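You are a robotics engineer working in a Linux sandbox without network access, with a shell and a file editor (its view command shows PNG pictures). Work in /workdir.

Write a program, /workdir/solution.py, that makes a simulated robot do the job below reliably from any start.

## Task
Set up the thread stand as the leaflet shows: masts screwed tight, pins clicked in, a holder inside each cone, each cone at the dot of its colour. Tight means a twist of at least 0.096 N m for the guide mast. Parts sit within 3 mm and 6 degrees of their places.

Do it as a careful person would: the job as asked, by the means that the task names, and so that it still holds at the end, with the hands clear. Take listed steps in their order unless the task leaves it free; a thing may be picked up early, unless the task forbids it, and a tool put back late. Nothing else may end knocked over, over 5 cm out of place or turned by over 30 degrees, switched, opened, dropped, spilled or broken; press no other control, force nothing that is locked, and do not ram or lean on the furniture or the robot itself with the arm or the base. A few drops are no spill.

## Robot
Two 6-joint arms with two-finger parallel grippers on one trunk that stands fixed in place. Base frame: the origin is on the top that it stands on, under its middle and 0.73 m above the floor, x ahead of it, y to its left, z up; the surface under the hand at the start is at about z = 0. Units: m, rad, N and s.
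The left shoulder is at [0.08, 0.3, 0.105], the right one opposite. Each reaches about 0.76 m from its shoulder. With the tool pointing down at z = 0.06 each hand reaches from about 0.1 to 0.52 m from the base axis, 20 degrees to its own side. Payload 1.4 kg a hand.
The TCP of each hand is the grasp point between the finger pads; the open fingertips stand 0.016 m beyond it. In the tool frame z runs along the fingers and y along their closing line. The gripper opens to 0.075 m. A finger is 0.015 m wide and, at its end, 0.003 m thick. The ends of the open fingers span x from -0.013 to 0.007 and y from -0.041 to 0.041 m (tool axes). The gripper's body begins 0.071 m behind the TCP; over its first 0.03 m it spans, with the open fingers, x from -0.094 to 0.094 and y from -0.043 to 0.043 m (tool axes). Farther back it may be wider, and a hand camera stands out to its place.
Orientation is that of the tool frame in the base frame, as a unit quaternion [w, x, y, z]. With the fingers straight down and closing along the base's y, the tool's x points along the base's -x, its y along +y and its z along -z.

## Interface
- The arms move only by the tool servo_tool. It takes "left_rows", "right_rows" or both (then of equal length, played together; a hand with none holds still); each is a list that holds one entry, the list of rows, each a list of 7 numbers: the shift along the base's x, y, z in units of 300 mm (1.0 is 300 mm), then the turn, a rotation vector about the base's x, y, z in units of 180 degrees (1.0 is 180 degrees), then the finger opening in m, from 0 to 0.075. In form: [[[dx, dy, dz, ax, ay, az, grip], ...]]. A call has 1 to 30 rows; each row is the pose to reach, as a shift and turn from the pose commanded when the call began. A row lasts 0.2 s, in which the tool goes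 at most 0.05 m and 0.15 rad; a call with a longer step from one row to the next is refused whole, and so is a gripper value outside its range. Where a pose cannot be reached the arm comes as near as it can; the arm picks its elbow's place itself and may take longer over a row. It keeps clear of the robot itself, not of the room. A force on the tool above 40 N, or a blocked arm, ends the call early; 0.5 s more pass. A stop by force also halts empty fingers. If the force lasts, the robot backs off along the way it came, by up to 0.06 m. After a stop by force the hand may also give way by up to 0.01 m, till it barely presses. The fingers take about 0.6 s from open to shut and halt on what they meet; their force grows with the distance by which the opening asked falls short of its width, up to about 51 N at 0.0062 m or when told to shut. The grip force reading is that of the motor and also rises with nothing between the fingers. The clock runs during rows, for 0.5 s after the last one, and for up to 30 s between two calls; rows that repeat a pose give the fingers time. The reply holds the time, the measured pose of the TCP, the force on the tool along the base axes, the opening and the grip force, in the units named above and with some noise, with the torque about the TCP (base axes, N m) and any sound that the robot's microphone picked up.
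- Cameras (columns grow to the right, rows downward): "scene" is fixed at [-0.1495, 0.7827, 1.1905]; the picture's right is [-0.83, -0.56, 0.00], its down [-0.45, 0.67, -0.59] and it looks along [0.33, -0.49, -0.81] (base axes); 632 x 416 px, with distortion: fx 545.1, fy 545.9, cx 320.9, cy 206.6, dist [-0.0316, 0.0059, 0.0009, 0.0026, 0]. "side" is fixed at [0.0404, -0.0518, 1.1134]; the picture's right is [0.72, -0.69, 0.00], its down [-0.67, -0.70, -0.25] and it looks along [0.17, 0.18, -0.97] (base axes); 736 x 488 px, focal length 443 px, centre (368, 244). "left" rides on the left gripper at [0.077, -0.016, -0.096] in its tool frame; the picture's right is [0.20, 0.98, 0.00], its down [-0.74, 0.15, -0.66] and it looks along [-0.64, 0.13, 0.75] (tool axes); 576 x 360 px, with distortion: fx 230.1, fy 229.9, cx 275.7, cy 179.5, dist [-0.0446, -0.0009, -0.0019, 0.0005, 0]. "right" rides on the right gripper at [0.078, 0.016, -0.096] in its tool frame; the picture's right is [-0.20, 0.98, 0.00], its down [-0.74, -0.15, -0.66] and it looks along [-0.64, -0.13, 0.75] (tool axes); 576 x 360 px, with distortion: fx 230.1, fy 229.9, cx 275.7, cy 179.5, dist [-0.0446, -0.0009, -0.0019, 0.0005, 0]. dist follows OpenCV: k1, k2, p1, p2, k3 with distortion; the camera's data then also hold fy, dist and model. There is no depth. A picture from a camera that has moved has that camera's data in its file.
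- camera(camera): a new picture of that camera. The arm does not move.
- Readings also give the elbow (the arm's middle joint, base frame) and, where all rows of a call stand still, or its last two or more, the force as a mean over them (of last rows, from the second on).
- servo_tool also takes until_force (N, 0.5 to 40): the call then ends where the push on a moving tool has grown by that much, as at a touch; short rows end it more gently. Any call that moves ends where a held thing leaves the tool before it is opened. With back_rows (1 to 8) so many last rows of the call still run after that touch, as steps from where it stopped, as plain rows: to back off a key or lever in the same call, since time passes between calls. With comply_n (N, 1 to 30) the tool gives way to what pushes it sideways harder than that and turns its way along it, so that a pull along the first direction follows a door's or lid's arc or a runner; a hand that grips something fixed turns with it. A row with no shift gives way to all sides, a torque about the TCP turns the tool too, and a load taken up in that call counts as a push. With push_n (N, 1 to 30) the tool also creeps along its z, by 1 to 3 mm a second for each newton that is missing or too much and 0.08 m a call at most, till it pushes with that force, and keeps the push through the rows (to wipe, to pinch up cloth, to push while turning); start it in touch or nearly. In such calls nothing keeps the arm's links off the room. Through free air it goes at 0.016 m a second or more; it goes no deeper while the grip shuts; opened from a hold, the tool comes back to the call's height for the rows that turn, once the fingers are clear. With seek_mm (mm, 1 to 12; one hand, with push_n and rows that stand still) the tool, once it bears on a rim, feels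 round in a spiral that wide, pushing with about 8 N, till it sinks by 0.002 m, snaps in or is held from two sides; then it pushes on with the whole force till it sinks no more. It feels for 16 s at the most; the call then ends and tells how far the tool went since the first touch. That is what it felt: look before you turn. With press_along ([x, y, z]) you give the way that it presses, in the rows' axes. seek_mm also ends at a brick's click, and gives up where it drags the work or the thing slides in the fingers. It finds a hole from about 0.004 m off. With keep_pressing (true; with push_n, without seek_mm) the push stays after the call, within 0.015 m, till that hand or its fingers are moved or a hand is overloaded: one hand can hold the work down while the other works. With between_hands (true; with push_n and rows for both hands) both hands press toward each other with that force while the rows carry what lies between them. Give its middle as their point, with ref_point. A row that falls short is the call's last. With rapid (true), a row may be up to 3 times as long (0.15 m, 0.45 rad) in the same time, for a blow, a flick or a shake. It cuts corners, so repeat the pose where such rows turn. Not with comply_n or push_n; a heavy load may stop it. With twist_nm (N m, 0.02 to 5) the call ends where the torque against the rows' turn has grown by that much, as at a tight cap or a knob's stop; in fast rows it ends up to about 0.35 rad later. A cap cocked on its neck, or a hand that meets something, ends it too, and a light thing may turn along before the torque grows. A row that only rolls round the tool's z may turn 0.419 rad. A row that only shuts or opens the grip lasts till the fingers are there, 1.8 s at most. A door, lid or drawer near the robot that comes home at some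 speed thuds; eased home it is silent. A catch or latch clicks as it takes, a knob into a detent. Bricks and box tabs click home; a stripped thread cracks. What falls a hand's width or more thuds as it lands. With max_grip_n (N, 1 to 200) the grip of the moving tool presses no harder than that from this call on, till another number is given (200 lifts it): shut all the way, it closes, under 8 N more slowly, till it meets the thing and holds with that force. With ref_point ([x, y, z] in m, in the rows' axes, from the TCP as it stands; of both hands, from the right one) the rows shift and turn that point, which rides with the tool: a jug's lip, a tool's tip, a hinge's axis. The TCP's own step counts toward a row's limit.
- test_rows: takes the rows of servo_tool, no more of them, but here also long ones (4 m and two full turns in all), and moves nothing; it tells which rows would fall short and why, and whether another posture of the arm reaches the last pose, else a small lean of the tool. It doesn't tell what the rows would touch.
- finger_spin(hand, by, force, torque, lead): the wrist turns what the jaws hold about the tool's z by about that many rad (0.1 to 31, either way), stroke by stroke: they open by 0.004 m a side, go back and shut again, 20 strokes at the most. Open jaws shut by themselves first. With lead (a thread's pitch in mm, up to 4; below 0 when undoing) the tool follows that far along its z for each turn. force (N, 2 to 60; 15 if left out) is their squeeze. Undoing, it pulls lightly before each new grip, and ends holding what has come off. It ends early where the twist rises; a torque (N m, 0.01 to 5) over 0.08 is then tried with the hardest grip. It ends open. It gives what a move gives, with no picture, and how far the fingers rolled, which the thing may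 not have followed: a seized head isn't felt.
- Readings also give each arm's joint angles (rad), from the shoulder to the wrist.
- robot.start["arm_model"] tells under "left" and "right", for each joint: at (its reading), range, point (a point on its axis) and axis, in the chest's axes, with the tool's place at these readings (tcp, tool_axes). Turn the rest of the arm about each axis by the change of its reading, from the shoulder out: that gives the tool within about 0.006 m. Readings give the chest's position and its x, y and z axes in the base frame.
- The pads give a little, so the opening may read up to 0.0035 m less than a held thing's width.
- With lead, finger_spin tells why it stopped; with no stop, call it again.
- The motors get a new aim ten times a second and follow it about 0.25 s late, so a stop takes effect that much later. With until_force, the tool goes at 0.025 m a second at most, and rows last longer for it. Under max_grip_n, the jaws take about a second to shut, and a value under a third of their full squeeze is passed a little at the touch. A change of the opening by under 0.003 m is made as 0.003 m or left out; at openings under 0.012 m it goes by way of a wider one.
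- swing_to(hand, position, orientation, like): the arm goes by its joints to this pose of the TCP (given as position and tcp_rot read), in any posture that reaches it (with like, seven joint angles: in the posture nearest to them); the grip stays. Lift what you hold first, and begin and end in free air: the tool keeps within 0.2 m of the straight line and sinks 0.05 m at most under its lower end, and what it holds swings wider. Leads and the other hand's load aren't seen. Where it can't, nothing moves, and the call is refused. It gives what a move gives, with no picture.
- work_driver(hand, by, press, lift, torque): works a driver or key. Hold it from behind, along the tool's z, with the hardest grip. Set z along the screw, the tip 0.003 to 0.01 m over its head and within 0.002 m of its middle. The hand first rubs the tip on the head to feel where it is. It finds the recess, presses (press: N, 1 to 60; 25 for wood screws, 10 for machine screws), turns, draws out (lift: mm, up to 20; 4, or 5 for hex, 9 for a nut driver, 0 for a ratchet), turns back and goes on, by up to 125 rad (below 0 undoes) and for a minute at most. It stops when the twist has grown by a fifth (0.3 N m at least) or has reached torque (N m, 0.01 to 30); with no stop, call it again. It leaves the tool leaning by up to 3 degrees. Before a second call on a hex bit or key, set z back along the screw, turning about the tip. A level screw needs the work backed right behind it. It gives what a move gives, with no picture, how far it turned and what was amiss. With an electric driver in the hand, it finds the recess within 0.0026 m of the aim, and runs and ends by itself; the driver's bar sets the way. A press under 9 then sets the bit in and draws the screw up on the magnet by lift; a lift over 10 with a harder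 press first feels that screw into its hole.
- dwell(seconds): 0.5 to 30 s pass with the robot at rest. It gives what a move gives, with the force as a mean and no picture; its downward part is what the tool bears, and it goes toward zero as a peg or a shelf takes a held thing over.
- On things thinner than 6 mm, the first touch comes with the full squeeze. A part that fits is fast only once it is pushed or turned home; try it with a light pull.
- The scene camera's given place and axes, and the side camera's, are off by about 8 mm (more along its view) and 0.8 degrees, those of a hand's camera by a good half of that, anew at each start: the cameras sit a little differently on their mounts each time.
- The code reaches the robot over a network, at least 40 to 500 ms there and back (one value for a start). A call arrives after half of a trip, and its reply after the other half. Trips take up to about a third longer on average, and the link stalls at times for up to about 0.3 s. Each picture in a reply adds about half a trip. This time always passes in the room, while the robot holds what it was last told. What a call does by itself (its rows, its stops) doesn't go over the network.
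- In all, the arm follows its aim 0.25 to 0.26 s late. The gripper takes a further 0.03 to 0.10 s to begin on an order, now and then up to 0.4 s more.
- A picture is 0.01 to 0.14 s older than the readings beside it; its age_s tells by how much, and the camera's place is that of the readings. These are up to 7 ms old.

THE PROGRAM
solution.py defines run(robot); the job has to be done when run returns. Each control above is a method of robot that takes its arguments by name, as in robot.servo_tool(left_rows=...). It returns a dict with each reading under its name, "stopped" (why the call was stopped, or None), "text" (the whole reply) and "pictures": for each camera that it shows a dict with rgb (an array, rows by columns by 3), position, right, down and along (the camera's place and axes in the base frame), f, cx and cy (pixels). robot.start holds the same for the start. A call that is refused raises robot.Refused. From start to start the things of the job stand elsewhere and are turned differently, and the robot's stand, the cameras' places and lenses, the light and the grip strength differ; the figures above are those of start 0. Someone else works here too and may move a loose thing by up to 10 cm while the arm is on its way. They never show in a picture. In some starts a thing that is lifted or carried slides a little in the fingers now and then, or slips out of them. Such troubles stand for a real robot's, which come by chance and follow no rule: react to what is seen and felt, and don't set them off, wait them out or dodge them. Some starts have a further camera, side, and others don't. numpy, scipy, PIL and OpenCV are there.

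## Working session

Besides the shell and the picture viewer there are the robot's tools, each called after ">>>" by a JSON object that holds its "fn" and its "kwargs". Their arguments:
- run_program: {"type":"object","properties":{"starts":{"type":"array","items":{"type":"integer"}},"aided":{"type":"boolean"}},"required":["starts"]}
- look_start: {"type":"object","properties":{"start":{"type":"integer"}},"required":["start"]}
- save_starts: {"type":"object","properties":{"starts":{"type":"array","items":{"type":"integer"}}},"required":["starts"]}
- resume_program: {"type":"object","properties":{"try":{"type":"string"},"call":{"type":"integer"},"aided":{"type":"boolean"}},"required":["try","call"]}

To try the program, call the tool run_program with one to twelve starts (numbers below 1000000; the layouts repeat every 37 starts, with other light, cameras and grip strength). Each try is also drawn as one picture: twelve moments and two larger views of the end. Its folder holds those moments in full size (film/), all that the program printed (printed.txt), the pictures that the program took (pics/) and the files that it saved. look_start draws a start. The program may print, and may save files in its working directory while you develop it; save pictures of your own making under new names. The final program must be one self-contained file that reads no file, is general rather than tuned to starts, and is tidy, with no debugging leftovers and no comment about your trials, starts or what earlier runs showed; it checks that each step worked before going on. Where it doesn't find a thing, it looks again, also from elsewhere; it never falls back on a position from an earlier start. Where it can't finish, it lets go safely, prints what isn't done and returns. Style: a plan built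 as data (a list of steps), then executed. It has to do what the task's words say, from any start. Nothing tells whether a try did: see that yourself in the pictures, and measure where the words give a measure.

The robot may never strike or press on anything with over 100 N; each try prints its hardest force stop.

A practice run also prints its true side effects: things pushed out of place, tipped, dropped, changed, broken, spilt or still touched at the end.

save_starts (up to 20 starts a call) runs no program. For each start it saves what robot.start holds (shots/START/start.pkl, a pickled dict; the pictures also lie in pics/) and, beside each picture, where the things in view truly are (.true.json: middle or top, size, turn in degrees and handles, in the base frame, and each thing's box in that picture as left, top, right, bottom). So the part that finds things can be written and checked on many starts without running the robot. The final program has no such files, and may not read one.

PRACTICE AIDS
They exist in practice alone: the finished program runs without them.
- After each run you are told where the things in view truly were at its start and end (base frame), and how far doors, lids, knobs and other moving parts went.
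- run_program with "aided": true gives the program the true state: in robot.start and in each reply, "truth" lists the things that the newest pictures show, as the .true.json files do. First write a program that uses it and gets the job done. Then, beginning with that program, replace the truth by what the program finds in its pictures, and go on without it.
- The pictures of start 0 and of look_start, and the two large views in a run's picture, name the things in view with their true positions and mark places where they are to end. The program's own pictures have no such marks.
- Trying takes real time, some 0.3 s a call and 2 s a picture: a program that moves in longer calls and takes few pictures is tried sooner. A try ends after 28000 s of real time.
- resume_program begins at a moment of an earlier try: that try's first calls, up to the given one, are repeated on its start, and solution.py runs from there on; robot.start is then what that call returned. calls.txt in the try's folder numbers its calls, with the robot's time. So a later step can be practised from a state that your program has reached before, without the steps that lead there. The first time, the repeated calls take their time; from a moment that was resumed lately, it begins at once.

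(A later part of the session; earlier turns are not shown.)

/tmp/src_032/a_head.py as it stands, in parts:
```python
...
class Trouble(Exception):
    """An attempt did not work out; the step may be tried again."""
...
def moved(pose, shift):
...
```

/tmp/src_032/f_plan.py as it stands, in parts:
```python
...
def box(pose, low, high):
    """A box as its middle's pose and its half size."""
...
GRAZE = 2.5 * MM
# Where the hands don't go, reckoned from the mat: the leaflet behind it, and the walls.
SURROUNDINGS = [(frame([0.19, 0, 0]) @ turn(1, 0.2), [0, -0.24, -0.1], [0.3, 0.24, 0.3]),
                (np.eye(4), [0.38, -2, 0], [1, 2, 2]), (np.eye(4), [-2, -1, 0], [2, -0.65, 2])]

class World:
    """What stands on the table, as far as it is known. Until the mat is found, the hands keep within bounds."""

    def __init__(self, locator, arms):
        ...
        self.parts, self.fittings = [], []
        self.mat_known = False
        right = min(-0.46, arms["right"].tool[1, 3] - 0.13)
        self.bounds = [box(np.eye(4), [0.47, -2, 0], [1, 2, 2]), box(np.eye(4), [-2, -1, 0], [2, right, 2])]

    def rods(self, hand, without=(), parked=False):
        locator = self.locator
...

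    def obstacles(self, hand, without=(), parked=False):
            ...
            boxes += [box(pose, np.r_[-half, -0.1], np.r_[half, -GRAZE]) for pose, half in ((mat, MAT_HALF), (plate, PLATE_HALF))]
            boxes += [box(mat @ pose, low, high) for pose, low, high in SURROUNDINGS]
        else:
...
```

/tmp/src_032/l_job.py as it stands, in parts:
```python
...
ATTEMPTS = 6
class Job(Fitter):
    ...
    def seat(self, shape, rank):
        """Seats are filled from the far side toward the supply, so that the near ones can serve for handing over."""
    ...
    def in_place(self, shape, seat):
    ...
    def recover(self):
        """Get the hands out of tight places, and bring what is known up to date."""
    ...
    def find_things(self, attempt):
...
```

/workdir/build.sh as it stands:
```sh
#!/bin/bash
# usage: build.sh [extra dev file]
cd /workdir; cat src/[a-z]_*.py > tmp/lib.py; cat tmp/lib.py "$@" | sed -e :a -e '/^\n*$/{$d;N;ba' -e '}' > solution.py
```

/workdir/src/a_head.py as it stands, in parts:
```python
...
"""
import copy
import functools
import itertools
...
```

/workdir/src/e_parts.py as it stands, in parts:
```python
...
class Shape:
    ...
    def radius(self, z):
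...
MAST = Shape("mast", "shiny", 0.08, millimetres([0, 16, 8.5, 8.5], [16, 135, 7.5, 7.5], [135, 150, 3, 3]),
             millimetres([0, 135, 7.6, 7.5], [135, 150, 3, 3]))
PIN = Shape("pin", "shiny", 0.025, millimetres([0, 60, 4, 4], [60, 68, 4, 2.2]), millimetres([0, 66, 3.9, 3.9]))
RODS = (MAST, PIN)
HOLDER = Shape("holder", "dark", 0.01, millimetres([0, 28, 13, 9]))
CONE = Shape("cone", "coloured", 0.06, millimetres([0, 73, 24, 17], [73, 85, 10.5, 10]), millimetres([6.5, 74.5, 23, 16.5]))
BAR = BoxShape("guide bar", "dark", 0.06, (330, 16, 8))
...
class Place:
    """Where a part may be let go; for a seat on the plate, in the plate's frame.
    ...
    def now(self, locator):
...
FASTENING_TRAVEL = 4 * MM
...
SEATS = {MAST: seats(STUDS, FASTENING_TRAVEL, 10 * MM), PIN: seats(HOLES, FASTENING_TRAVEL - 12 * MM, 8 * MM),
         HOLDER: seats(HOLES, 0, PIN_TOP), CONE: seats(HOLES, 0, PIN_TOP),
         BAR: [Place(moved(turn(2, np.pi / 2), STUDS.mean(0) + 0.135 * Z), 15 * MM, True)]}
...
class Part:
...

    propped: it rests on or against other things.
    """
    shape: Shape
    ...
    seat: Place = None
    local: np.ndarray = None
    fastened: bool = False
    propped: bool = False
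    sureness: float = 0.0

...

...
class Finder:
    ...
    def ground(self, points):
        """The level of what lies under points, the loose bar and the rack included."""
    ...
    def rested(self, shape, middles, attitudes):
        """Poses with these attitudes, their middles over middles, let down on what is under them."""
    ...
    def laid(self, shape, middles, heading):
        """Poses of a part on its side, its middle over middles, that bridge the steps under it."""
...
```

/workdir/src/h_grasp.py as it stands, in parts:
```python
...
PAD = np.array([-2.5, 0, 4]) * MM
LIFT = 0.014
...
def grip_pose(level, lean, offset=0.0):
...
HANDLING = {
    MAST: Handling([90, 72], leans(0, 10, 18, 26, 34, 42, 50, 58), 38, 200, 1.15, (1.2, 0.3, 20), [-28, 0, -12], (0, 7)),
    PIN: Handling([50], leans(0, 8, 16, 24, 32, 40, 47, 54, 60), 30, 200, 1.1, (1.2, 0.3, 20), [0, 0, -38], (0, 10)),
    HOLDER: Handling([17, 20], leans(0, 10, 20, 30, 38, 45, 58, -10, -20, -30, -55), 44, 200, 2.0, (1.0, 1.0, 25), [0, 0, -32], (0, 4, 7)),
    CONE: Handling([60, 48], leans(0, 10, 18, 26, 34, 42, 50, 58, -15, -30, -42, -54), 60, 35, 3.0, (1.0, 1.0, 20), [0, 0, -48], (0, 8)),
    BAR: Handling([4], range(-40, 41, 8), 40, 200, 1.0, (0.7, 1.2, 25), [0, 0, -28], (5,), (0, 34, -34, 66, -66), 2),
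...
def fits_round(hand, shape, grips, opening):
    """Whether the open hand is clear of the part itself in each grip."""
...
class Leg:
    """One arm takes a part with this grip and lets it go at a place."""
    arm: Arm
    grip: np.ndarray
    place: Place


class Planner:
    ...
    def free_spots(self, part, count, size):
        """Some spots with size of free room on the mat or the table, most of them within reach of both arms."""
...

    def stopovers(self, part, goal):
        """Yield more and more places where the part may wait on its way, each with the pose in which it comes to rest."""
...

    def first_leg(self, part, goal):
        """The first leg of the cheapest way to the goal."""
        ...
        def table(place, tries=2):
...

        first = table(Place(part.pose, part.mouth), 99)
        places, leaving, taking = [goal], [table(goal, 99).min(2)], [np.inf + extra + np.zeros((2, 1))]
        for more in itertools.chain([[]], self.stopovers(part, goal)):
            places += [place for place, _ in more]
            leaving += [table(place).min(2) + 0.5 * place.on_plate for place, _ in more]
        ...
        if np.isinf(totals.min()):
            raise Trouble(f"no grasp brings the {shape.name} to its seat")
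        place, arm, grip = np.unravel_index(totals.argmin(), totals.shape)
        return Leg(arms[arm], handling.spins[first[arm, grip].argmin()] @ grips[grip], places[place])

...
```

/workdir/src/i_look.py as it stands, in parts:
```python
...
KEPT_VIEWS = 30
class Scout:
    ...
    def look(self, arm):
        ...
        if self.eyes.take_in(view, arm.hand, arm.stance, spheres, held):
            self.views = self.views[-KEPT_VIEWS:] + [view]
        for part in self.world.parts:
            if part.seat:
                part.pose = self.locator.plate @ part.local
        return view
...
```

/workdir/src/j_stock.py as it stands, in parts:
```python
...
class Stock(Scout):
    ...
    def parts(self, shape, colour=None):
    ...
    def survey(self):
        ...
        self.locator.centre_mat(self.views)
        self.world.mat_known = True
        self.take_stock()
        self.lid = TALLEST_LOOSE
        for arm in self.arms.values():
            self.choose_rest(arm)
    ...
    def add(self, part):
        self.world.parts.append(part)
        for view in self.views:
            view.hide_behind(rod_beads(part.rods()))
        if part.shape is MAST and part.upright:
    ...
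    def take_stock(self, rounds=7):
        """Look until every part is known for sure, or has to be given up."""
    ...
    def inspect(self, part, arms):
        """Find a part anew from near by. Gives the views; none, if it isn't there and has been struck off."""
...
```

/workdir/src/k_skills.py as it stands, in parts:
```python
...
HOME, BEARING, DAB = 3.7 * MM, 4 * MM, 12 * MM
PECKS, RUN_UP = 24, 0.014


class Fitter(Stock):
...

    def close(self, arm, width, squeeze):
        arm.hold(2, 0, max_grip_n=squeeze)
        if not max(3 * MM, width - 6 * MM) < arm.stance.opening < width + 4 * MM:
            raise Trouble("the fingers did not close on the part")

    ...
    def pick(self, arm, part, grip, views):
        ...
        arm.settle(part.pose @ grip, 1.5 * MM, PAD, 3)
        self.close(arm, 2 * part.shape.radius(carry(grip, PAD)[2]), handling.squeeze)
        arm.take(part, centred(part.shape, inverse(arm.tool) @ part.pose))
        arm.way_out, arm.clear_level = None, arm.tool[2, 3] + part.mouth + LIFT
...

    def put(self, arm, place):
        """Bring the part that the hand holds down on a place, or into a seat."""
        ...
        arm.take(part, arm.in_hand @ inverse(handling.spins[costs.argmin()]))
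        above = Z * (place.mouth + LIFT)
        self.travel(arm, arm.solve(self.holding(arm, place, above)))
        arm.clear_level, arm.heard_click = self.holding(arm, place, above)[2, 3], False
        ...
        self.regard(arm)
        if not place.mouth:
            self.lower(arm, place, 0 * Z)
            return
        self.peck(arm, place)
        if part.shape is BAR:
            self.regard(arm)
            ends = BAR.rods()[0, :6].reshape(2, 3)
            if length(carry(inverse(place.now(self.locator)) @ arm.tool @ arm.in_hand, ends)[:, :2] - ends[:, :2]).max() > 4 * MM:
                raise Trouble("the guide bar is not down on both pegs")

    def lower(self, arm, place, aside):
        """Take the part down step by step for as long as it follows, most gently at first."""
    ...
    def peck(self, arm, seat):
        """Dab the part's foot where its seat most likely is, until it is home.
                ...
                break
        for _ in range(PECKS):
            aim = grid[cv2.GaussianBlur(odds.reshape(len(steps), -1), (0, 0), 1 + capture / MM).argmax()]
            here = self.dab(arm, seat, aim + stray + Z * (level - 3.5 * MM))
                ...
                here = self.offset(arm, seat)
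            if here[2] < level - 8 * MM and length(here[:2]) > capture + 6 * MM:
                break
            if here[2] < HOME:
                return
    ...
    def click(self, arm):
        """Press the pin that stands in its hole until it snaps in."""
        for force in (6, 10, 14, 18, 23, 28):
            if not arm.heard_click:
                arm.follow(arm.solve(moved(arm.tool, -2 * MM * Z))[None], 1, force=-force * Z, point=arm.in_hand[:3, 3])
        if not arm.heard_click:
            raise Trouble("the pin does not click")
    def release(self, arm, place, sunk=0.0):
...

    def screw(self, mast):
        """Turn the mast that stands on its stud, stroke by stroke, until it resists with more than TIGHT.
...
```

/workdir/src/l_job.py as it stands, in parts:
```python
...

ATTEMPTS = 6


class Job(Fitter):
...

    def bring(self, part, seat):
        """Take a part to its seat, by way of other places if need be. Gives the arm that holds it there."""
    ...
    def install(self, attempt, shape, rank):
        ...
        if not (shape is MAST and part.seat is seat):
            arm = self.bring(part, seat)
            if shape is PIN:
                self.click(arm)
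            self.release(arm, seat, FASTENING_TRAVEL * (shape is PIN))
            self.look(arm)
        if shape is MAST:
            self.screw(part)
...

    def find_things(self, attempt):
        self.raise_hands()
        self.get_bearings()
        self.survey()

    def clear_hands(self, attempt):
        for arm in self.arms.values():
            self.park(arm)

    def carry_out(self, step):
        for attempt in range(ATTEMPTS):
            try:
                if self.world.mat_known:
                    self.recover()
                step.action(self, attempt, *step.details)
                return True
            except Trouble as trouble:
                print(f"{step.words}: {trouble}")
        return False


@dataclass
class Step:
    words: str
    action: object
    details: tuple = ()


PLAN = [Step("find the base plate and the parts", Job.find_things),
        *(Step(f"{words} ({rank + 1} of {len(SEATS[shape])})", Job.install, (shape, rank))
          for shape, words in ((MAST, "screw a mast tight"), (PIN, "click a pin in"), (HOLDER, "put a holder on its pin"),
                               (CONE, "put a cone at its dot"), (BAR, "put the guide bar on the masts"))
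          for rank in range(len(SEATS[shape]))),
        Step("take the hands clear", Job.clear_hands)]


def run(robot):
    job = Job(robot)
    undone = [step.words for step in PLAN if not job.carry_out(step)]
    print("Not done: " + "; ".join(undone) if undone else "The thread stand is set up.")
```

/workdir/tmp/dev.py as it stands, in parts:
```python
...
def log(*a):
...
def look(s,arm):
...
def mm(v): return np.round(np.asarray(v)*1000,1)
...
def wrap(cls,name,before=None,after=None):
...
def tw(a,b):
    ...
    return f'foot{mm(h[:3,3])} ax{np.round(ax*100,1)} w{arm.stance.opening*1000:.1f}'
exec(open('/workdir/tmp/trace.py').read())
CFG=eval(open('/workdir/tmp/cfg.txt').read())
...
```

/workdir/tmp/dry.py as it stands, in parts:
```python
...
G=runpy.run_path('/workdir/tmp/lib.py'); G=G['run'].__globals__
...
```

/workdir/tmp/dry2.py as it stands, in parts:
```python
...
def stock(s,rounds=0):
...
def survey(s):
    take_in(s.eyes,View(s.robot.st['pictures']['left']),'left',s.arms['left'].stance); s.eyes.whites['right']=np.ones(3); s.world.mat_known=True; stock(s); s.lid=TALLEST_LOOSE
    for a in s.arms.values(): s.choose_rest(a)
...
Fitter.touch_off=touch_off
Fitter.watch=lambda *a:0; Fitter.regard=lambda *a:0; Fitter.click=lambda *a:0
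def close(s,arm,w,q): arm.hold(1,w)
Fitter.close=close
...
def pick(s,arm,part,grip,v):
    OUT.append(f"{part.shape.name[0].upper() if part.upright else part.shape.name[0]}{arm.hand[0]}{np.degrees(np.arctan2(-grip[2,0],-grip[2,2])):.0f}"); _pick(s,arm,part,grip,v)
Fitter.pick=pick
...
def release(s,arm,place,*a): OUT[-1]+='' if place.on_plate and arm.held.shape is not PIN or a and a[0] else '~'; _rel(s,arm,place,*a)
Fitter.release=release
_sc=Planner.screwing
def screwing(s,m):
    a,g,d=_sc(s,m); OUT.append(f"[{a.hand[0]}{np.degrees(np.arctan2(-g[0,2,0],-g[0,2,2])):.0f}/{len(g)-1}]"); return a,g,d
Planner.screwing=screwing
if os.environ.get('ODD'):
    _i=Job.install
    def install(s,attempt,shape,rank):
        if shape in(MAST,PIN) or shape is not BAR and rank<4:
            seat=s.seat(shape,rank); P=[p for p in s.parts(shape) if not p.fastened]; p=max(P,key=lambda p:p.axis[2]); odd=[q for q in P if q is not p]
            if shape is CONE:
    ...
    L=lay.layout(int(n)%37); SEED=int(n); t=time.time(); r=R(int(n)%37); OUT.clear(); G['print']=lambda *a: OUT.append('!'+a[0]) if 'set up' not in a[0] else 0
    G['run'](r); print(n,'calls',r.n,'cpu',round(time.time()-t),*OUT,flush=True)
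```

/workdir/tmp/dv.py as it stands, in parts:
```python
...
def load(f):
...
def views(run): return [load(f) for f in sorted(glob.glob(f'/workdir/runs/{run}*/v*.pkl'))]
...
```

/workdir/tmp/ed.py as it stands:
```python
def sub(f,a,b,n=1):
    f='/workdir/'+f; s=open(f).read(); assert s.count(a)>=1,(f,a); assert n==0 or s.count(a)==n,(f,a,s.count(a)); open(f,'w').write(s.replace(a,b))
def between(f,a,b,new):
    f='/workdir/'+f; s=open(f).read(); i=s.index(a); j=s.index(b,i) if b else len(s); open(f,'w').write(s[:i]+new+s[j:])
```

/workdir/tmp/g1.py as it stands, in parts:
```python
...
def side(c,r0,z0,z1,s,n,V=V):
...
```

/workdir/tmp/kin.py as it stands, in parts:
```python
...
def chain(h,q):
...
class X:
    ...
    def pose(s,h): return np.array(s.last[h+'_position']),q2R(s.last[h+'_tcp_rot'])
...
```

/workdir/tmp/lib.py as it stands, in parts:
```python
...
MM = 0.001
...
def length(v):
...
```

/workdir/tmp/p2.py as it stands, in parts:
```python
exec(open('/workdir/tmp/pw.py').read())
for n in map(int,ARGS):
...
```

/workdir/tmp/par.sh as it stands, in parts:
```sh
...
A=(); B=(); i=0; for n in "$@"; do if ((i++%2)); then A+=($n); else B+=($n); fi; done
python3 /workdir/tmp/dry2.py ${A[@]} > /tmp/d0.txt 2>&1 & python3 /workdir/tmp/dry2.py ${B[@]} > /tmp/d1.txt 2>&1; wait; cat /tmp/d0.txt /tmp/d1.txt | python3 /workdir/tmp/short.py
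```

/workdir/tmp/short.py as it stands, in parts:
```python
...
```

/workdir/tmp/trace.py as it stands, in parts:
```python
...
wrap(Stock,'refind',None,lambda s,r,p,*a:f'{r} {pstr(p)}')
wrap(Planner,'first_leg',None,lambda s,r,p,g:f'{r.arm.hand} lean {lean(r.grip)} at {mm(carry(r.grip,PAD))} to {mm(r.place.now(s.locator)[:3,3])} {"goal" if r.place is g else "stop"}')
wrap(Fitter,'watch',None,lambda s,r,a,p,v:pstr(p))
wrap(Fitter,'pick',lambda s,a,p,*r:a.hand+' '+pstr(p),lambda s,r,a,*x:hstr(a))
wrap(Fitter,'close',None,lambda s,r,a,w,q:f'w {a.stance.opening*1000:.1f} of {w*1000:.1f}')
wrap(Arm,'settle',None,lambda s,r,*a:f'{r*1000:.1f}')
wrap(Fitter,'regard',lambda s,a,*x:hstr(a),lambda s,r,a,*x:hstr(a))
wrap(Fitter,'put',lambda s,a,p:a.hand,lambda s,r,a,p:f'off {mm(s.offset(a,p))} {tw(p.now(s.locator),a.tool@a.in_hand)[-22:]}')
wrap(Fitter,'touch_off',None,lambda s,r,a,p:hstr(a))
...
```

```bash
cd /workdir/tmp; cat > /tmp/p.py <<'E'
from ed import *
# --- leaflet
between('src/f_plan.py',"# Where the hands don't go","class World:",'''# Reckoned from the mat: the walls, and the leaflet, which may stand anywhere along the mat's far side.
WALLS = [([0.38, -2, 0], [1, 2, 2]), ([-2, -1, 0], [2, -0.65, 2])]
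LEAFLET, LEAFLET_HALF = frame([0.19, 0, 0]) @ turn(1, 0.2), 0.21
LEAFLET_LINE, LEAFLET_SHIFTS = span(0.36, 6 * MM), span(0.12, 6 * MM)


''')
sub('src/f_plan.py',"""        self.mat_known = False
""","""        self.mat_known, self.leaflet_votes = False, 0 * LEAFLET_LINE
""")
sub('src/f_plan.py',"""    def rods(self, hand, without=(), parked=False):""",'''    def note_leaflet(self, view):
        """Note where the picture shows the leaflet's white, and where the table's wood instead."""
        points = carry(self.locator.mat @ LEAFLET, np.outer(LEAFLET_LINE, Y) + 0.015 * Z)
        colours = np.log(sample(view.rgb, view.project(points)) + 1e-3)
        plain = view.sees(points) & (length(points - view.eye) < 0.45) & (colours.mean(1) > -1)
        white, wood = abs(chroma(colours)) < 0.15, abs(chroma(colours) / WOOD - 1.2) < 0.5
        self.leaflet_votes = np.clip(self.leaflet_votes + plain * (1.0 * white - wood), -2, 2)

    def leaflet(self):
        """The room that the leaflet may take up, by all that has been seen of it."""
        scores = (abs(LEAFLET_LINE - LEAFLET_SHIFTS[:, None]) < LEAFLET_HALF) @ np.sign(self.leaflet_votes)
        shifts, half = LEAFLET_SHIFTS[scores > scores.max() - 1.5], LEAFLET_HALF + 6 * MM
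        return box(self.locator.mat @ LEAFLET, [0, shifts[0] - half, -0.1], [0.3, shifts[-1] + half, 0.3])

    def rods(self, hand, without=(), parked=False):''')
sub('src/f_plan.py',"""            boxes += [box(mat @ pose, low, high) for pose, low, high in SURROUNDINGS]""","""            boxes += [self.leaflet()] + [box(mat, low, high) for low, high in WALLS]""")
sub('src/i_look.py',"""            self.views = self.views[-KEPT_VIEWS:] + [view]
""","""            self.views = self.views[-KEPT_VIEWS:] + [view]
            if self.world.mat_known:
                self.world.note_leaflet(view)
""")
sub('src/j_stock.py',"""        self.world.mat_known = True
""","""        self.world.mat_known = True
        for view in self.views:
            self.world.note_leaflet(view)
""")
E
PYTHONPATH=. python3 /tmp/p.py; cd ..; ./build.sh tmp/dev.py; cd tmp; cat > l4.py <<'E'
from dv import *
class L: pass
for run in ('032_start50','032_start42','032_start62','032_start73','032_start57'):
    F=sorted(glob.glob(f'/workdir/runs/{run}/v*.pkl')); w=World.__new__(World); w.locator=L(); w.leaflet_votes=0*LEAFLET_LINE; out=[]; w.locator.mat=load(F[-1]).mat; W=[]
    for i,f in enumerate(F):
        v=load(f)
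        if v.ok and v.mat is not None: w.note_leaflet(v)
        if i in(18,24,40,60,len(F)-1):
            p,h=w.leaflet(); y=carry(inverse(w.locator.mat),p[:3,3])[1]; out.append(f'{(y-h[1])*1000:.0f}..{(y+h[1])*1000:.0f}')
        if i==18: s18=''.join('-.+'[int(np.sign(x))+1] for x in w.leaflet_votes)
    print(run,*out); print(s18); print(''.join('-.+'[int(np.sign(x))+1] for x in w.leaflet_votes))
E
python3 l4.py
```

```text
032_start50 -252..204 -240..204 -228..210 -252..210 -234..210
---------------------..+++++++++++++++++++++++++++++++......+.....++++++++++++........................-..........--------
---------------------...++++++++++++++++++++++++++++++++++++++++++++++++++++++++++++++++++++++--------------..-----------
032_start42 -150..300 -138..306 -138..306 -138..300 -138..306
..............------------------------.++++++++++++++++++++++++++++++++++++++++++++++....................................
----------------------------------------+++++++++++++++++++++++++++++++++++++++++++++++++++++++++++++++++++++------------
032_start62 -240..204 -240..204 -234..216 -228..216 -228..216
..---------------------+++++.....+++++++++++++++++...................+++++++++++++++.....................................
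------------------------+++++++++++++++++++++++++++++++++++++++++++++++++++++++++++++++++++++++--------------------------
032_start73 -240..204 -240..210 -264..192 -252..192 -246..198
.........--------------..++++++++++++++++++++++++++++++++++++++++++++++++++++++++++++++++++.----------.......----.-......
---------------------++++++++++++++++++++++++++++++++++++++++++++++++++++++++++++++++++++++.-----------------------------
032_start57 -300..138 -300..138 -318..138 -306..138 -306..138
------....--++++++++++++++++++++++++++++++++++++++++++++++++++++++++++++++++++++++--.+...--.------------...........------
---------+.+++++++++++++++++++++++++++++++++++++++++++++++++++++++++++++++++++++++----------------------...........------
```

```bash
cd /workdir/tmp; cat > /tmp/p.py <<'E'
from ed import *
f='src/h_grasp.py'
sub(f,"[-28, 0, -12], (0, 7)),","[-28, 0, -12], (0, 7, 11)),")
sub(f,"[0, 0, -38], (0, 10)),","[0, 0, -38], (0, 10, 14)),")
sub(f,'''    """One arm takes a part with this grip and lets it go at a place."""
    arm: Arm
    grip: np.ndarray
    place: Place
''','''    """One arm takes a part with this grip and lets it go at the first of these places that will do, or else anywhere."""
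    arm: Arm
    grip: np.ndarray
    places: list
''')
between(f,"    def stopovers(self","    def first_leg",'''    def free_seats(self, shape):
        """The holes or studs in which a rod may wait."""
        return [seat for seat in SEATS[shape] if shape in RODS and all(part.seat is not seat for part in self.world.parts)]

    def standing(self, part, count):
        return [Place(pose) for pose in self.finder.rested(part.shape, self.free_spots(part, count, part.shape.radius(0)), np.eye(4))]

    def tipped(self, shape, place):
        """Places on the rim of its foot from which a part drops into a standing one."""
        attitudes = turn(2, np.arange(6) * np.pi / 3) @ turn(1, 0.5 * np.arctan2(shape.radius(0), shape.height / 2))
        return [Place(pose) for pose in self.finder.rested(shape, place.pose[:3, 3], attitudes)]

    def lying(self, part, count):
        spots = self.free_spots(part, count, part.shape.height / 2)
        return [Place(pose) for heading in np.arange(8) * np.pi / 4 for pose in self.finder.laid(part.shape, spots, heading)]

    def stopovers(self, part, goal):
        """Yield more and more places where the part may wait on its way, each with the pose in which it comes to rest."""
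        yield [(seat, seat) for seat in self.free_seats(part.shape) if seat is not goal]
        if part.shape in (HOLDER, CONE):
            standing = self.standing(part, 24)
            yield [(place, place) for place in standing]
            if not part.upright:
                yield [(tipped, place) for place in standing[:8] for tipped in self.tipped(part.shape, place)]
        if not part.upright and part.shape is not BAR:
            yield [(place, place) for place in self.lying(part, 6)]

    def resting_places(self, part):
        """Yield lists of places off the plate where a part can be let go, the better kinds first."""
        if part.shape is BAR:
            yield [part.origin]
            return
        standing = self.standing(part, 12)
        if part.shape not in RODS:
            yield standing
            yield [tipped for place in standing[:5] for tipped in self.tipped(part.shape, place)]
        yield self.lying(part, 5)
        yield standing

    def place_for(self, arm, wanted):
        """Where the part that a hand holds can be set down: at the first wanted place that will do, or else on free ground.

        Gives the place, and the part's pose in the hand spun to suit it.
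        """
        part, room = arm.held, self.room(arm, arm.held)
        for places in itertools.chain([[place] for place in wanted], self.resting_places(part)):
            costs = np.array([self.costs(room, part.shape, place, inverse(arm.in_hand)[None], care=0.4)[0] for place in places])
            if np.isfinite(costs).any():
                place, spin = np.unravel_index(costs.argmin(), costs.shape)
                return places[place], arm.in_hand @ inverse(HANDLING[part.shape].spins[spin])
        raise Trouble(f"the {part.shape.name} cannot be set down as it is held")

    def fetching(self, part):
        """A leg that only gets a part out of a tight spot, gripped anywhere, at any lean and even askew."""
        shape, handling, arms = part.shape, HANDLING[part.shape], list(self.world.arms.values())
        level, offset, lean, shallow = self.chance.uniform([0.3, -1, -2.6, 0], [0.75, 1, 2.6, 1], (500, 4)).T
        skew, shallow = self.chance.normal(0, 0.6, 500), shallow * np.clip(18 * MM - 0.7 * shape.radius(0), 7 * MM, 14 * MM)
        grips = grip_pose(level * shape.height, lean, 0.13 * offset * (shape is BAR))
        grips = grips @ frame(PAD) @ turn(2, skew) @ frame(-PAD - np.outer(shallow, Z))
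        usable = fits_round(arms[0].hand, shape, grips, handling.opening)
        grips, extra = grips[usable], (2 * skew ** 2 + 60 * shallow + abs(level - 0.55) + abs(offset) * (shape is BAR))[usable]
        costs = np.array([self.costs(self.room(arm, part), shape, Place(part.pose, part.mouth), grips, 6, 0.7) for arm in arms])
        if np.isinf(costs.min()):
            raise Trouble(f"no grasp reaches the {shape.name}")
        arm, grip, spin = np.unravel_index((costs + extra[:, None]).argmin(), costs.shape)
        return Leg(arms[arm], handling.spins[spin] @ grips[grip], [])

''')
sub(f,"""        first = table(Place(part.pose, part.mouth), 99)
""","""        first = table(Place(part.pose, part.mouth), 99)
        if np.isinf(first.min()):
            return self.fetching(part)
""")
sub(f,"""            raise Trouble(f"no grasp brings the {shape.name} to its seat")
""","""            return self.fetching(part)
""")
sub(f,"@ grips[grip], places[place])","@ grips[grip], [places[place]])")
sub('src/e_parts.py',"""    propped: it rests on or against other things.
""","""    propped: it rests on or against other things. origin: the Place where it was first found.
""")
sub('src/e_parts.py',"""    local: np.ndarray = None
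""","""    local: np.ndarray = None
    origin: Place = None
""")
sub('src/j_stock.py',"""        self.world.parts.append(part)
""","""        self.world.parts.append(part)
        part.origin = Place(part.pose)
""")
f='src/k_skills.py'
sub(f,"""    def close(self, arm, width, squeeze):
        arm.hold(2, 0, max_grip_n=squeeze)
        if not max(3 * MM, width - 6 * MM) < arm.stance.opening < width + 4 * MM:
""","""    def close(self, arm, width, squeeze, askew=0.0):
        arm.hold(2, 0, max_grip_n=squeeze)
        if not max(3 * MM, width - 6 * MM) < arm.stance.opening < width + 4 * MM + 0.02 * askew:
""")
sub(f,"""        self.close(arm, 2 * part.shape.radius(carry(grip, PAD)[2]), handling.squeeze)
""","""        if part.shape in RODS and part.lying:
            tips = carry(arm.tool, FINGERTIP[1:4] * [1, 0, 1])
            arm.glide(moved(arm.tool, -Z * (2 * MM + np.min(tips[:, 2] - self.finder.ground(tips)))), 3 * MM)
        self.close(arm, 2 * part.shape.radius(carry(grip, PAD)[2]), handling.squeeze, abs(grip[0 if part.shape is BAR else 2, 1]))
""")
between(f,"    def put(self","        above = Z * (place.mouth + LIFT)\n        self.travel",'''    def put(self, arm, wanted):
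        """Bring the part that the hand holds down on one of these places, or else on free ground. Gives the place."""
        part, (place, in_hand) = arm.held, self.planner.place_for(arm, wanted)
        arm.take(part, in_hand)
''')
sub(f,"""        if not place.mouth:
            self.lower(arm, place, 0 * Z)
            return
        self.peck(arm, place)
        if part.shape is BAR:
""","""        if place.mouth:
            self.peck(arm, place)
        else:
            self.lower(arm, place, 0 * Z)
        if part.shape is BAR and place.on_plate:
""")
sub(f,"""                raise Trouble("the guide bar is not down on both pegs")
""","""                raise Trouble("the guide bar is not down on both pegs")
        return place
""")
sub(f,"PECKS, RUN_UP = 24, 0.014\n","RUN_UP = 0.014\n")
sub(f,"        for _ in range(PECKS):\n","        for _ in range(24 if capture < 1.5 * MM else 10):\n")
sub(f,"""            if here[2] < level - 8 * MM and length(here[:2]) > capture + 6 * MM:
                break
""","""            astray = length(here[:2]) > capture + 6 * MM or arm.held.shape is MAST and here[2] < -0.7 * FASTENING_TRAVEL
            if here[2] < level - 8 * MM and astray:
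                break
""")
sub(f,'''        """Press the pin that stands in its hole until it snaps in."""''','''        """Press the pin that stands in its hole until it snaps in; tells whether it did."""''')
sub(f,"""        if not arm.heard_click:
            raise Trouble("the pin does not click")
""","""        return arm.heard_click
""")
sub(f,"""    def screw(self, mast):""",'''    def let_go(self, arm):
        """Set down what the hand holds: on free ground, or failing that on whatever is under it."""
        with contextlib.suppress(Trouble):
            self.release(arm, self.put(arm, []))
        if arm.held and arm.has_hold():
            place = Place(self.finder.rested(arm.held.shape, arm.held.middle, frame(0 * Z, arm.held.pose[:3, :3])))
            self.lower(arm, place, 0 * Z)
            self.release(arm, place)

    def screw(self, mast):''')
sub('src/a_head.py',"import copy\n","import contextlib\nimport copy\n")
f='src/l_job.py'
sub(f,"ATTEMPTS = 6\n","ATTEMPTS, PASSES = 6, 2\n")
between(f,"    def bring(self","    def install(",'''    def take_up(self, part, seat):
        """Pick a part up for the next leg of its way to a seat."""
        leg, views = self.planner.first_leg(part, seat), []
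        if not part.mouth:
            views = self.inspect(part, [leg.arm])
            if not views:
                raise Trouble(f"the {part.shape.name} is no longer where it was")
            leg = self.planner.first_leg(part, seat)
        self.pick(leg.arm, part, leg.grip, views)
        return leg

    def bring(self, part, seat, afresh):
        """Take a part to its seat, by way of other places if need be. Gives the arm that holds it there.

        afresh: if it is still held from an earlier attempt, it is set down and gripped anew.
        """
        for _ in range(5):
            held = [Leg(arm, None, [] if afresh else [seat]) for arm in self.arms.values() if arm.held is part]
            leg = held[0] if held else self.take_up(part, seat)
            place = self.put(leg.arm, leg.places and leg.places + self.planner.free_seats(part.shape))
            if place is seat:
                return leg.arm
            self.release(leg.arm, place)
        raise Trouble(f"the {part.shape.name} gets no nearer to its seat")

''')
sub(f,"""            arm = self.bring(part, seat)
            if shape is PIN:
                self.click(arm)
            self.release(arm, seat, FASTENING_TRAVEL * (shape is PIN))
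            self.look(arm)
""","""            arm = self.bring(part, seat, shape in (HOLDER, CONE) or attempt == ATTEMPTS // 2)
            clicked = shape is PIN and self.click(arm)
            self.release(arm, seat, FASTENING_TRAVEL * clicked)
            self.look(arm)
            if shape is PIN and not clicked:
                raise Trouble("the pin does not click")
""")
between(f,"    def find_things(self",None,'''    def find_things(self, attempt):
        if not self.world.mat_known:
            self.raise_hands()
            self.get_bearings()
            self.survey()

    def look_over(self, attempt):
        """See that the cones and the bar are still in their places."""
        seated = [part for part in self.parts(CONE) + self.parts(BAR) if part.seat]
        if seated:
            targets = np.array([part.middle for part in seated])[:, None]
            list(self.tour(self.arms.values(), targets, np.ones(len(targets)), 0.26, 3))
        self.take_stock()
        self.complete = all(self.in_place(shape, seat) for shape in SEATS for seat in SEATS[shape])

    def clear_hands(self, attempt):
        for arm in self.arms.values():
            self.park(arm)

    def carry_out(self, step):
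        for attempt in range(ATTEMPTS):
            try:
                if self.world.mat_known:
                    self.recover()
                step.action(self, attempt, *step.details)
                return True
            except Trouble as trouble:
                print(f"{step.words}: {trouble}")
        for arm in self.arms.values():
            if arm.held:
                with contextlib.suppress(Trouble):
                    self.let_go(arm)
        return False

    def work_through(self, plan):
        """Carry out the steps in their order. Gives those that are not done."""
        undone = []
        for number, step in enumerate(plan):
            if not self.carry_out(step):
                undone.append(step)
                if step.vital:
                    return undone + plan[number + 1:]
        return [step for step in plan if step in undone or step.details and not self.in_place(step.details[0], self.seat(*step.details))]


@dataclass
class Step:
    """vital: no later step can be done without it."""
    words: str
    action: object
    details: tuple = ()
    vital: bool = False


PLAN = [Step("find the base plate and the parts", Job.find_things, vital=True),
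        *(Step(f"{words} ({rank + 1} of {len(SEATS[shape])})", Job.install, (shape, rank))
          for shape, words in ((MAST, "screw a mast tight"), (PIN, "click a pin in"), (HOLDER, "put a holder on its pin"),
                               (CONE, "put a cone at its dot"), (BAR, "put the guide bar on the masts"))
          for rank in range(len(SEATS[shape]))),
        Step("look the stand over", Job.look_over),
        Step("take the hands clear", Job.clear_hands)]


def run(robot):
    job = Job(robot)
    for _ in range(PASSES):
        undone = job.work_through(PLAN)
        if not undone:
            break
    print("Not done: " + "; ".join(step.words for step in undone) if undone else "The thread stand is set up.")
''')
sub(f,"""        self.complete = all(self.in_place(shape, seat) for shape in SEATS for seat in SEATS[shape])
""","")
sub('tmp/trace.py',"""to {mm(r.place.now(s.locator)[:3,3])} {"goal" if r.place is g else "stop"}')""","""skew {r.grip[2,1]:.2f} '+(f'to {mm(r.places[0].now(s.locator)[:3,3])} {"goal" if r.places[0] is g else "stop"}' if r.places else 'FETCH'))""")
sub('tmp/trace.py',"lambda s,r,a,w,q:","lambda s,r,a,w,*q:")
sub('tmp/trace.py',"""lambda s,r,a,p:f'off {mm(s.offset(a,p))} {tw(p.now(s.locator),a.tool@a.in_hand)[-22:]}')""","""lambda s,p,a,w:f'off {mm(s.offset(a,p))} {tw(p.now(s.locator),a.tool@a.in_hand)[-22:]}')
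wrap(Planner,'place_for',None,lambda s,r,a,w:'wanted' if w and r[0] is w[0] else f'OTHER {mm(r[0].now(s.locator)[:3,3])} ax{np.round(r[0].now(s.locator)[:3,2]*100)}')""")
sub('tmp/dry2.py',"def close(s,arm,w,q):","def close(s,arm,w,*q):")
sub('tmp/dry2.py',"Fitter.click=lambda *a:0","Fitter.click=lambda *a:True")
sub('tmp/dry2.py',"s.world.mat_known=True; stock(s)","s.world.mat_known=True; s.world.leaflet_votes=np.where(abs(LEAFLET_LINE)<.21,1,-1); stock(s)")
sub('tmp/dry2.py',"""np.arctan2(-grip[2,0],-grip[2,2])):.0f}")""","""np.arctan2(-grip[2,0],-grip[2,2])):.0f}"+(f's{np.degrees(np.arcsin(grip[2,1])):.0f}' if abs(grip[2,1])>.001 else ''))""")
sub('tmp/dry2.py',"G['run'](r); print(n","G['PASSES']=1; G['run'](r); print(n")
E
PYTHONPATH=. python3 /tmp/p.py; cd ..; ./build.sh tmp/dev.py; cd tmp;  time ODD=1 ./par.sh 0 2 9 15 28 30 26 63 46 52
```

```text
0 calls 42 cpu 20 Hr-30s2~ Hr10 !cone is no longer where it was !no cone for this seat is found x!right-noway x!put a cone at its dot (5 of 5); put guide bar on masts (1 of 1); take hands clear
2 calls 44 cpu 9 Hr-50s-5~ Hr10 !cone is no longer where it was !no cone for this seat is found x!put a cone at its dot (5 of 5); put guide bar on masts (1 of 1)
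9 calls 62 cpu 23 hr94s-25~ hl-55~ Hr10 !cone is no longer where it was !no cone for this seat is found x!right-noway x!put a cone at its dot (5 of 5); put guide bar on masts (1 of 1); take hands clear
15 calls 60 cpu 22 hl131~ hr66~ Hr10 !cone is no longer where it was !no cone for this seat is found x!right-noway x!put a cone at its dot (5 of 5); put guide bar on masts (1 of 1); take hands clear
26 calls 75 cpu 3 Hr0 cl-57s-16~ Cl10 !put guide bar on masts (1 of 1)
28 calls 93 cpu 17 hr84s28~ hl-55~ Hl0 Cl0 !put guide bar on masts (1 of 1)
30 calls 60 cpu 14 hr-94s24~ hr-55~ Hr-10 !cone is no longer where it was !no cone for this seat is found x!put a cone at its dot (5 of 5); put guide bar on masts (1 of 1)
46 calls 92 cpu 24 hr99s-18~ hr106~ hr58 Cl34 !put guide bar on masts (1 of 1)
52 calls 60 cpu 34 hl134~ hr66~ Hr10 !cone is no longer where it was !no cone for this seat is found x!right-noway x!put a cone at its dot (5 of 5); put guide bar on masts (1 of 1); take hands clear
63 calls 89 cpu 10 Hr0 cl-81s4~ cl-54~ Cl10 !put guide bar on masts (1 of 1)
real	1m30.013s
user	2m55.694s
sys	0m1.038s
```

```bash
cd /workdir/tmp; cat > /tmp/p.py <<'E'
from ed import *
sub('tmp/dry2.py',"            seat=s.seat(shape,rank); P=","            s.clear_hands(0); seat=s.seat(shape,rank); P=")
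E
PYTHONPATH=. python3 /tmp/p.py; cat > p3.py <<'E'
# random drops: p3.py kind seed0 seed1
exec(open('/workdir/tmp/pw.py').read())
sh=dict(mast=MAST,pin=PIN,holder=HOLDER,cone=CONE)[ARGS[0]]; order=[MAST,PIN,HOLDER,CONE]
for seed in (range(int(ARGS[1]),int(ARGS[2])) if len(ARGS)==3 else map(int,ARGS[3:])):
    ch=np.random.default_rng(seed); n=int(ch.integers(37)); j=make(n,order[:order.index(sh)],seed); rank=int(ch.integers(len(SEATS[sh])))
    for r in range(rank): seat_one(j,sh,r)
    seat=j.seat(sh,rank); p=j.choose(sh,seat,0); a,b=p.middle,seat.now(j.locator)[:3,3]
    for _ in range(200):
        c=(a+(b-a)*np.clip(ch.uniform(-.1,1.2),0,1)+ch.normal(0,.035,3))[None]; u=ch.random()
        p.pose=(j.finder.rested(sh,c,turn(0,np.pi)) if sh is HOLDER and u<.15 else j.finder.laid(sh,c,ch.uniform(0,7)))[0]; p.mouth=0
        B=rod_beads(p.rods())
        if (j.world.obstacles(None,(p,),True).distance(B[:,:3])>B[:,3]-.001).all(): break
    OUT.clear(); G['print']=lambda *a: OUT.append('!'+a[0]); t=time.time(); G['ATTEMPTS']=3
    m=carry(inverse(j.locator.plate),p.middle)*1000; ax=p.axis@j.locator.plate[:3,:3]
    ok=j.carry_out(Step('x',Job.install,(sh,rank)))
    print(seed,'OK' if ok else 'FAIL',f'L{n} r{rank} at{np.round(m).astype(int)} ax{np.round(ax*10).astype(int)} cpu{time.time()-t:.0f}',*OUT,flush=True)
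E
cat > p3.sh <<'E'
#!/bin/bash
export OMP_NUM_THREADS=1 OPENBLAS_NUM_THREADS=1; m=$((($2+$3)/2))
python3 /workdir/tmp/p3.py $1 $2 $m > /tmp/d0.txt 2>&1 & python3 /workdir/tmp/p3.py $1 $m $3 > /tmp/d1.txt 2>&1; wait; cat /tmp/d0.txt /tmp/d1.txt | python3 /workdir/tmp/short.py | sed -E 's/ +/ /g; s/\[ /[/g' > /tmp/p3.txt; grep -c OK /tmp/p3.txt; cut -c1-170 /tmp/p3.txt | grep -E "${4:-.}"
E
chmod +x p3.sh; time ./p3.sh pin 0 24
```

```text
8
0 FAIL L31 r3 at[131 -182 -14] ax[-5 -9 0] cpu1 pr100s-24 !pin cannot be set down as it is held x!pin cannot be set down as it is held~
1 OK L17 r2 at[0 -46 4] ax[9 -5 0] cpu1 pr60
2 FAIL L30 r1 at[89 -226 -14] ax[3 10 0] cpu4 pr92 !pin cannot be set down as it is held x!pin cannot be set down as it is held~
3 FAIL L30 r0 at[131 -170 -14] ax[-10 -2 0] cpu1 pr-81s-19 !pin cannot be set down as it is held x!pin cannot be set down as it is held~
4 FAIL L26 r4 at[-116 197 -14] ax[10 -1 0] cpu4 pr-96s4 !pin cannot be set down as it is held x!pin cannot be set down as it is held~
5 OK L24 r4 at[-13 -126 4] ax[-10 3 0] cpu1 pr60
6 FAIL L16 r2 at[5 -152 4] ax[0 -10 0] cpu4 pl92 !pin cannot be set down as it is held x!pin cannot be set down as it is held~
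7 OK L34 r3 at[-15 100 4] ax[-9 -4 0] cpu1 pr66
8 FAIL L26 r1 at[36 -56 4] ax[10 -1 0] cpu4 pl-92 !pin cannot be set down as it is held x!pin cannot be set down as it is held~
9 OK L15 r4 at[49 -176 4] ax[10 -3 0] cpu1 pr66
10 FAIL L28 r4 at[95 -201 -14] ax[1 -10 0] cpu4 pr92 !pin cannot be set down as it is held x!pin cannot be set down as it is held~
11 OK L4 r0 at[20 -56 4] ax[-8 6 0] cpu1 pr60
12 FAIL L22 r1 at[14 93 4] ax[0 -10 0] cpu4 pl92 !pin cannot be set down as it is held x!pin cannot be set down as it is held~
13 FAIL L33 r4 at[22 -134 4] ax[-4 -9 0] cpu2 !no grasp reaches pin pr-88s16 !pin cannot be set down as it is held !pin cannot be set down as it is held~
14 FAIL L5 r4 at[35 -295 -14] ax[6 -8 0] cpu3 pr106 !pin cannot be set down as it is held x!pin cannot be set down as it is held~
15 OK L34 r3 at[12 120 4] ax[-7 8 0] cpu1 pr60
16 FAIL L19 r2 at[7 -13 4] ax[5 9 0] cpu3 pl92 !pin cannot be set down as it is held x!pin cannot be set down as it is held~
17 FAIL L27 r4 at[53 -115 4] ax[10 0 0] cpu4 pl78 !pin cannot be set down as it is held x!pin cannot be set down as it is held~
18 FAIL L33 r1 at[39 -20 4] ax[-2 -10 0] cpu4 pl92 !pin cannot be set down as it is held x!pin cannot be set down as it is held~
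19 OK L21 r2 at[-28 20 4] ax[-7 7 0] cpu1 pr60
20 FAIL L33 r1 at[-47 101 4] ax[-5 9 0] cpu4 pl-92 !pin cannot be set down as it is held x!pin cannot be set down as it is held~
21 OK L11 r3 at[-25 -59 4] ax[-10 2 0] cpu1 pr60
22 FAIL L28 r1 at[79 -200 -14] ax[9 -3 0] cpu1 pr97s-8 !pin cannot be set down as it is held x!pin cannot be set down as it is held~
23 FAIL L1 r3 at[29 -191 0] ax[1 9 4] cpu4 pr120 !pin cannot be set down as it is held x!pin cannot be set down as it is held~
real	0m34.623s
user	1m1.227s
sys	0m1.660s
```

```bash
cd /workdir/tmp; cat > /tmp/p.py <<'E'
from ed import *
sub('src/h_grasp.py',"""        spots = self.free_spots(part, count, part.shape.height / 2)
        return [Place(pose) for heading in np.arange(8) * np.pi / 4 for pose in self.finder.laid(part.shape, spots, heading)]
""","""        \"\"\"Places for a part on its side; a rod is let go a little higher, to leave room for the fingertips.\"\"\"
        spots, lift = self.free_spots(part, count, part.shape.height / 2), Z * 3 * MM * (part.shape in RODS)
        return [Place(moved(pose, lift)) for heading in np.arange(8) * np.pi / 4 for pose in self.finder.laid(part.shape, spots, heading)]
""")
sub('tmp/dry2.py',"Fitter.release=release","Fitter.release=release\ndef refind(s,p,v):\n    if p.lying: p.pose=s.finder.laid(p.shape,p.middle[None],np.arctan2(p.axis[1],p.axis[0]))[0]\n    return True\nStock.refind=refind")
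E
PYTHONPATH=. python3 /tmp/p.py; cd ..; ./build.sh tmp/dev.py; cd tmp; time ./p3.sh pin 0 40
```

```text
33
0 FAIL L31 r3 at[131 -182 -14] ax[-5 -9 0] cpu2 pr100s-24 !pin cannot be set down as it is held x!pin cannot be set down as it is held~
1 OK L17 r2 at[0 -46 4] ax[9 -5 0] cpu1 pr60
2 OK L30 r1 at[89 -226 -14] ax[3 10 0] cpu5 pr92~ pr60
3 OK L30 r0 at[131 -170 -14] ax[-10 -2 0] cpu6 pr-81s-19~ pl106~ pl66
4 FAIL L26 r4 at[-116 197 -14] ax[10 -1 0] cpu4 pr-96s4 !pin cannot be set down as it is held x!pin cannot be set down as it is held~
5 OK L24 r4 at[-13 -126 4] ax[-10 3 0] cpu1 pr60
6 OK L16 r2 at[5 -152 4] ax[0 -10 0] cpu8 pl92~ pl60
7 OK L34 r3 at[-15 100 4] ax[-9 -4 0] cpu1 pr66
8 OK L26 r1 at[36 -56 4] ax[10 -1 0] cpu8 pl-92~ pl-92~ pl60
9 OK L15 r4 at[49 -176 4] ax[10 -3 0] cpu1 pr66
10 OK L28 r4 at[95 -201 -14] ax[1 -10 0] cpu4 pr92~ pl66
11 OK L4 r0 at[20 -56 4] ax[-8 6 0] cpu1 pr60
12 OK L22 r1 at[14 93 4] ax[0 -10 0] cpu5 pl92~ pl66
13 OK L33 r4 at[22 -134 4] ax[-4 -9 0] cpu3 !no grasp reaches pin pr-88s16~ pr66
14 OK L5 r4 at[35 -295 -14] ax[6 -8 0] cpu4 pr106~ pr66
15 OK L34 r3 at[12 120 4] ax[-7 8 0] cpu1 pr60
16 OK L19 r2 at[7 -13 4] ax[5 9 0] cpu5 pl92~ pl60
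17 FAIL L27 r4 at[53 -115 4] ax[10 0 0] cpu4 pl78 !pin cannot be set down as it is held x!pin cannot be set down as it is held~
18 OK L33 r1 at[39 -20 4] ax[-2 -10 0] cpu7 pl92~ pl60
19 OK L21 r2 at[-28 20 4] ax[-7 7 0] cpu1 pr60
20 OK L33 r1 at[-47 101 4] ax[-5 9 0] cpu12 pr106~ pr106~ pr92~ pl66
21 OK L11 r3 at[-25 -59 4] ax[-10 2 0] cpu1 pr60
22 OK L28 r1 at[79 -200 -14] ax[9 -3 0] cpu7 pr97s-8~ pr92~ pl66
23 FAIL L1 r3 at[29 -191 0] ax[1 9 4] cpu4 pr120 !pin cannot be set down as it is held x!pin cannot be set down as it is held~
24 FAIL L14 r1 at[40 -107 4] ax[10 -2 0] cpu3 pr78 !pin cannot be set down as it is held x!pin cannot be set down as it is held~
25 OK L18 r0 at[79 176 -14] ax[-8 6 0] cpu7 pl-96s3~ pl120~ pl60~ Pl0
26 OK L31 r2 at[157 -124 -14] ax[-3 -10 0] cpu6 pl120~ pr66
27 OK L0 r3 at[2 -144 4] ax[7 -7 0] cpu7 pr-92~ pr66
28 OK L24 r4 at[-20 -154 4] ax[10 -2 0] cpu6 pr134~ pr66
29 OK L34 r0 at[-119 -7 -14] ax[10 0 0] cpu5 pr-92~ pr60
30 OK L3 r1 at[42 -98 4] ax[-7 8 0] cpu1 pr60
31 FAIL L20 r4 at[-147 247 -9] ax[-1 10 -2] cpu1 !no grasp reaches pin x!no grasp reaches pin
32 OK L32 r0 at[45 30 4] ax[9 5 0] cpu4 pl92~ pr66
33 FAIL L32 r2 at[67 -80 -1] ax[5 -8 -4] cpu1 pl133s6 !pin cannot be set down as it is held x!pin cannot be set down as it is held~
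34 OK L2 r0 at[-5 115 4] ax[6 -8 0] cpu1 pr60
35 OK L3 r1 at[-32 85 4] ax[8 5 0] cpu5 pr120~ pr60
36 OK L14 r0 at[73 -82 -2] ax[-8 -5 3] cpu5 pr-78~ pr60
37 OK L5 r3 at[-19 -83 4] ax[8 5 0] cpu2 pl66
38 OK L9 r2 at[37 -63 4] ax[4 -9 0] cpu5 pl120~ pl66
39 OK L36 r2 at[37 -122 4] ax[7 7 0] cpu4 pr92~ pr66
real	1m29.598s
user	2m41.742s
sys	0m1.944s
```

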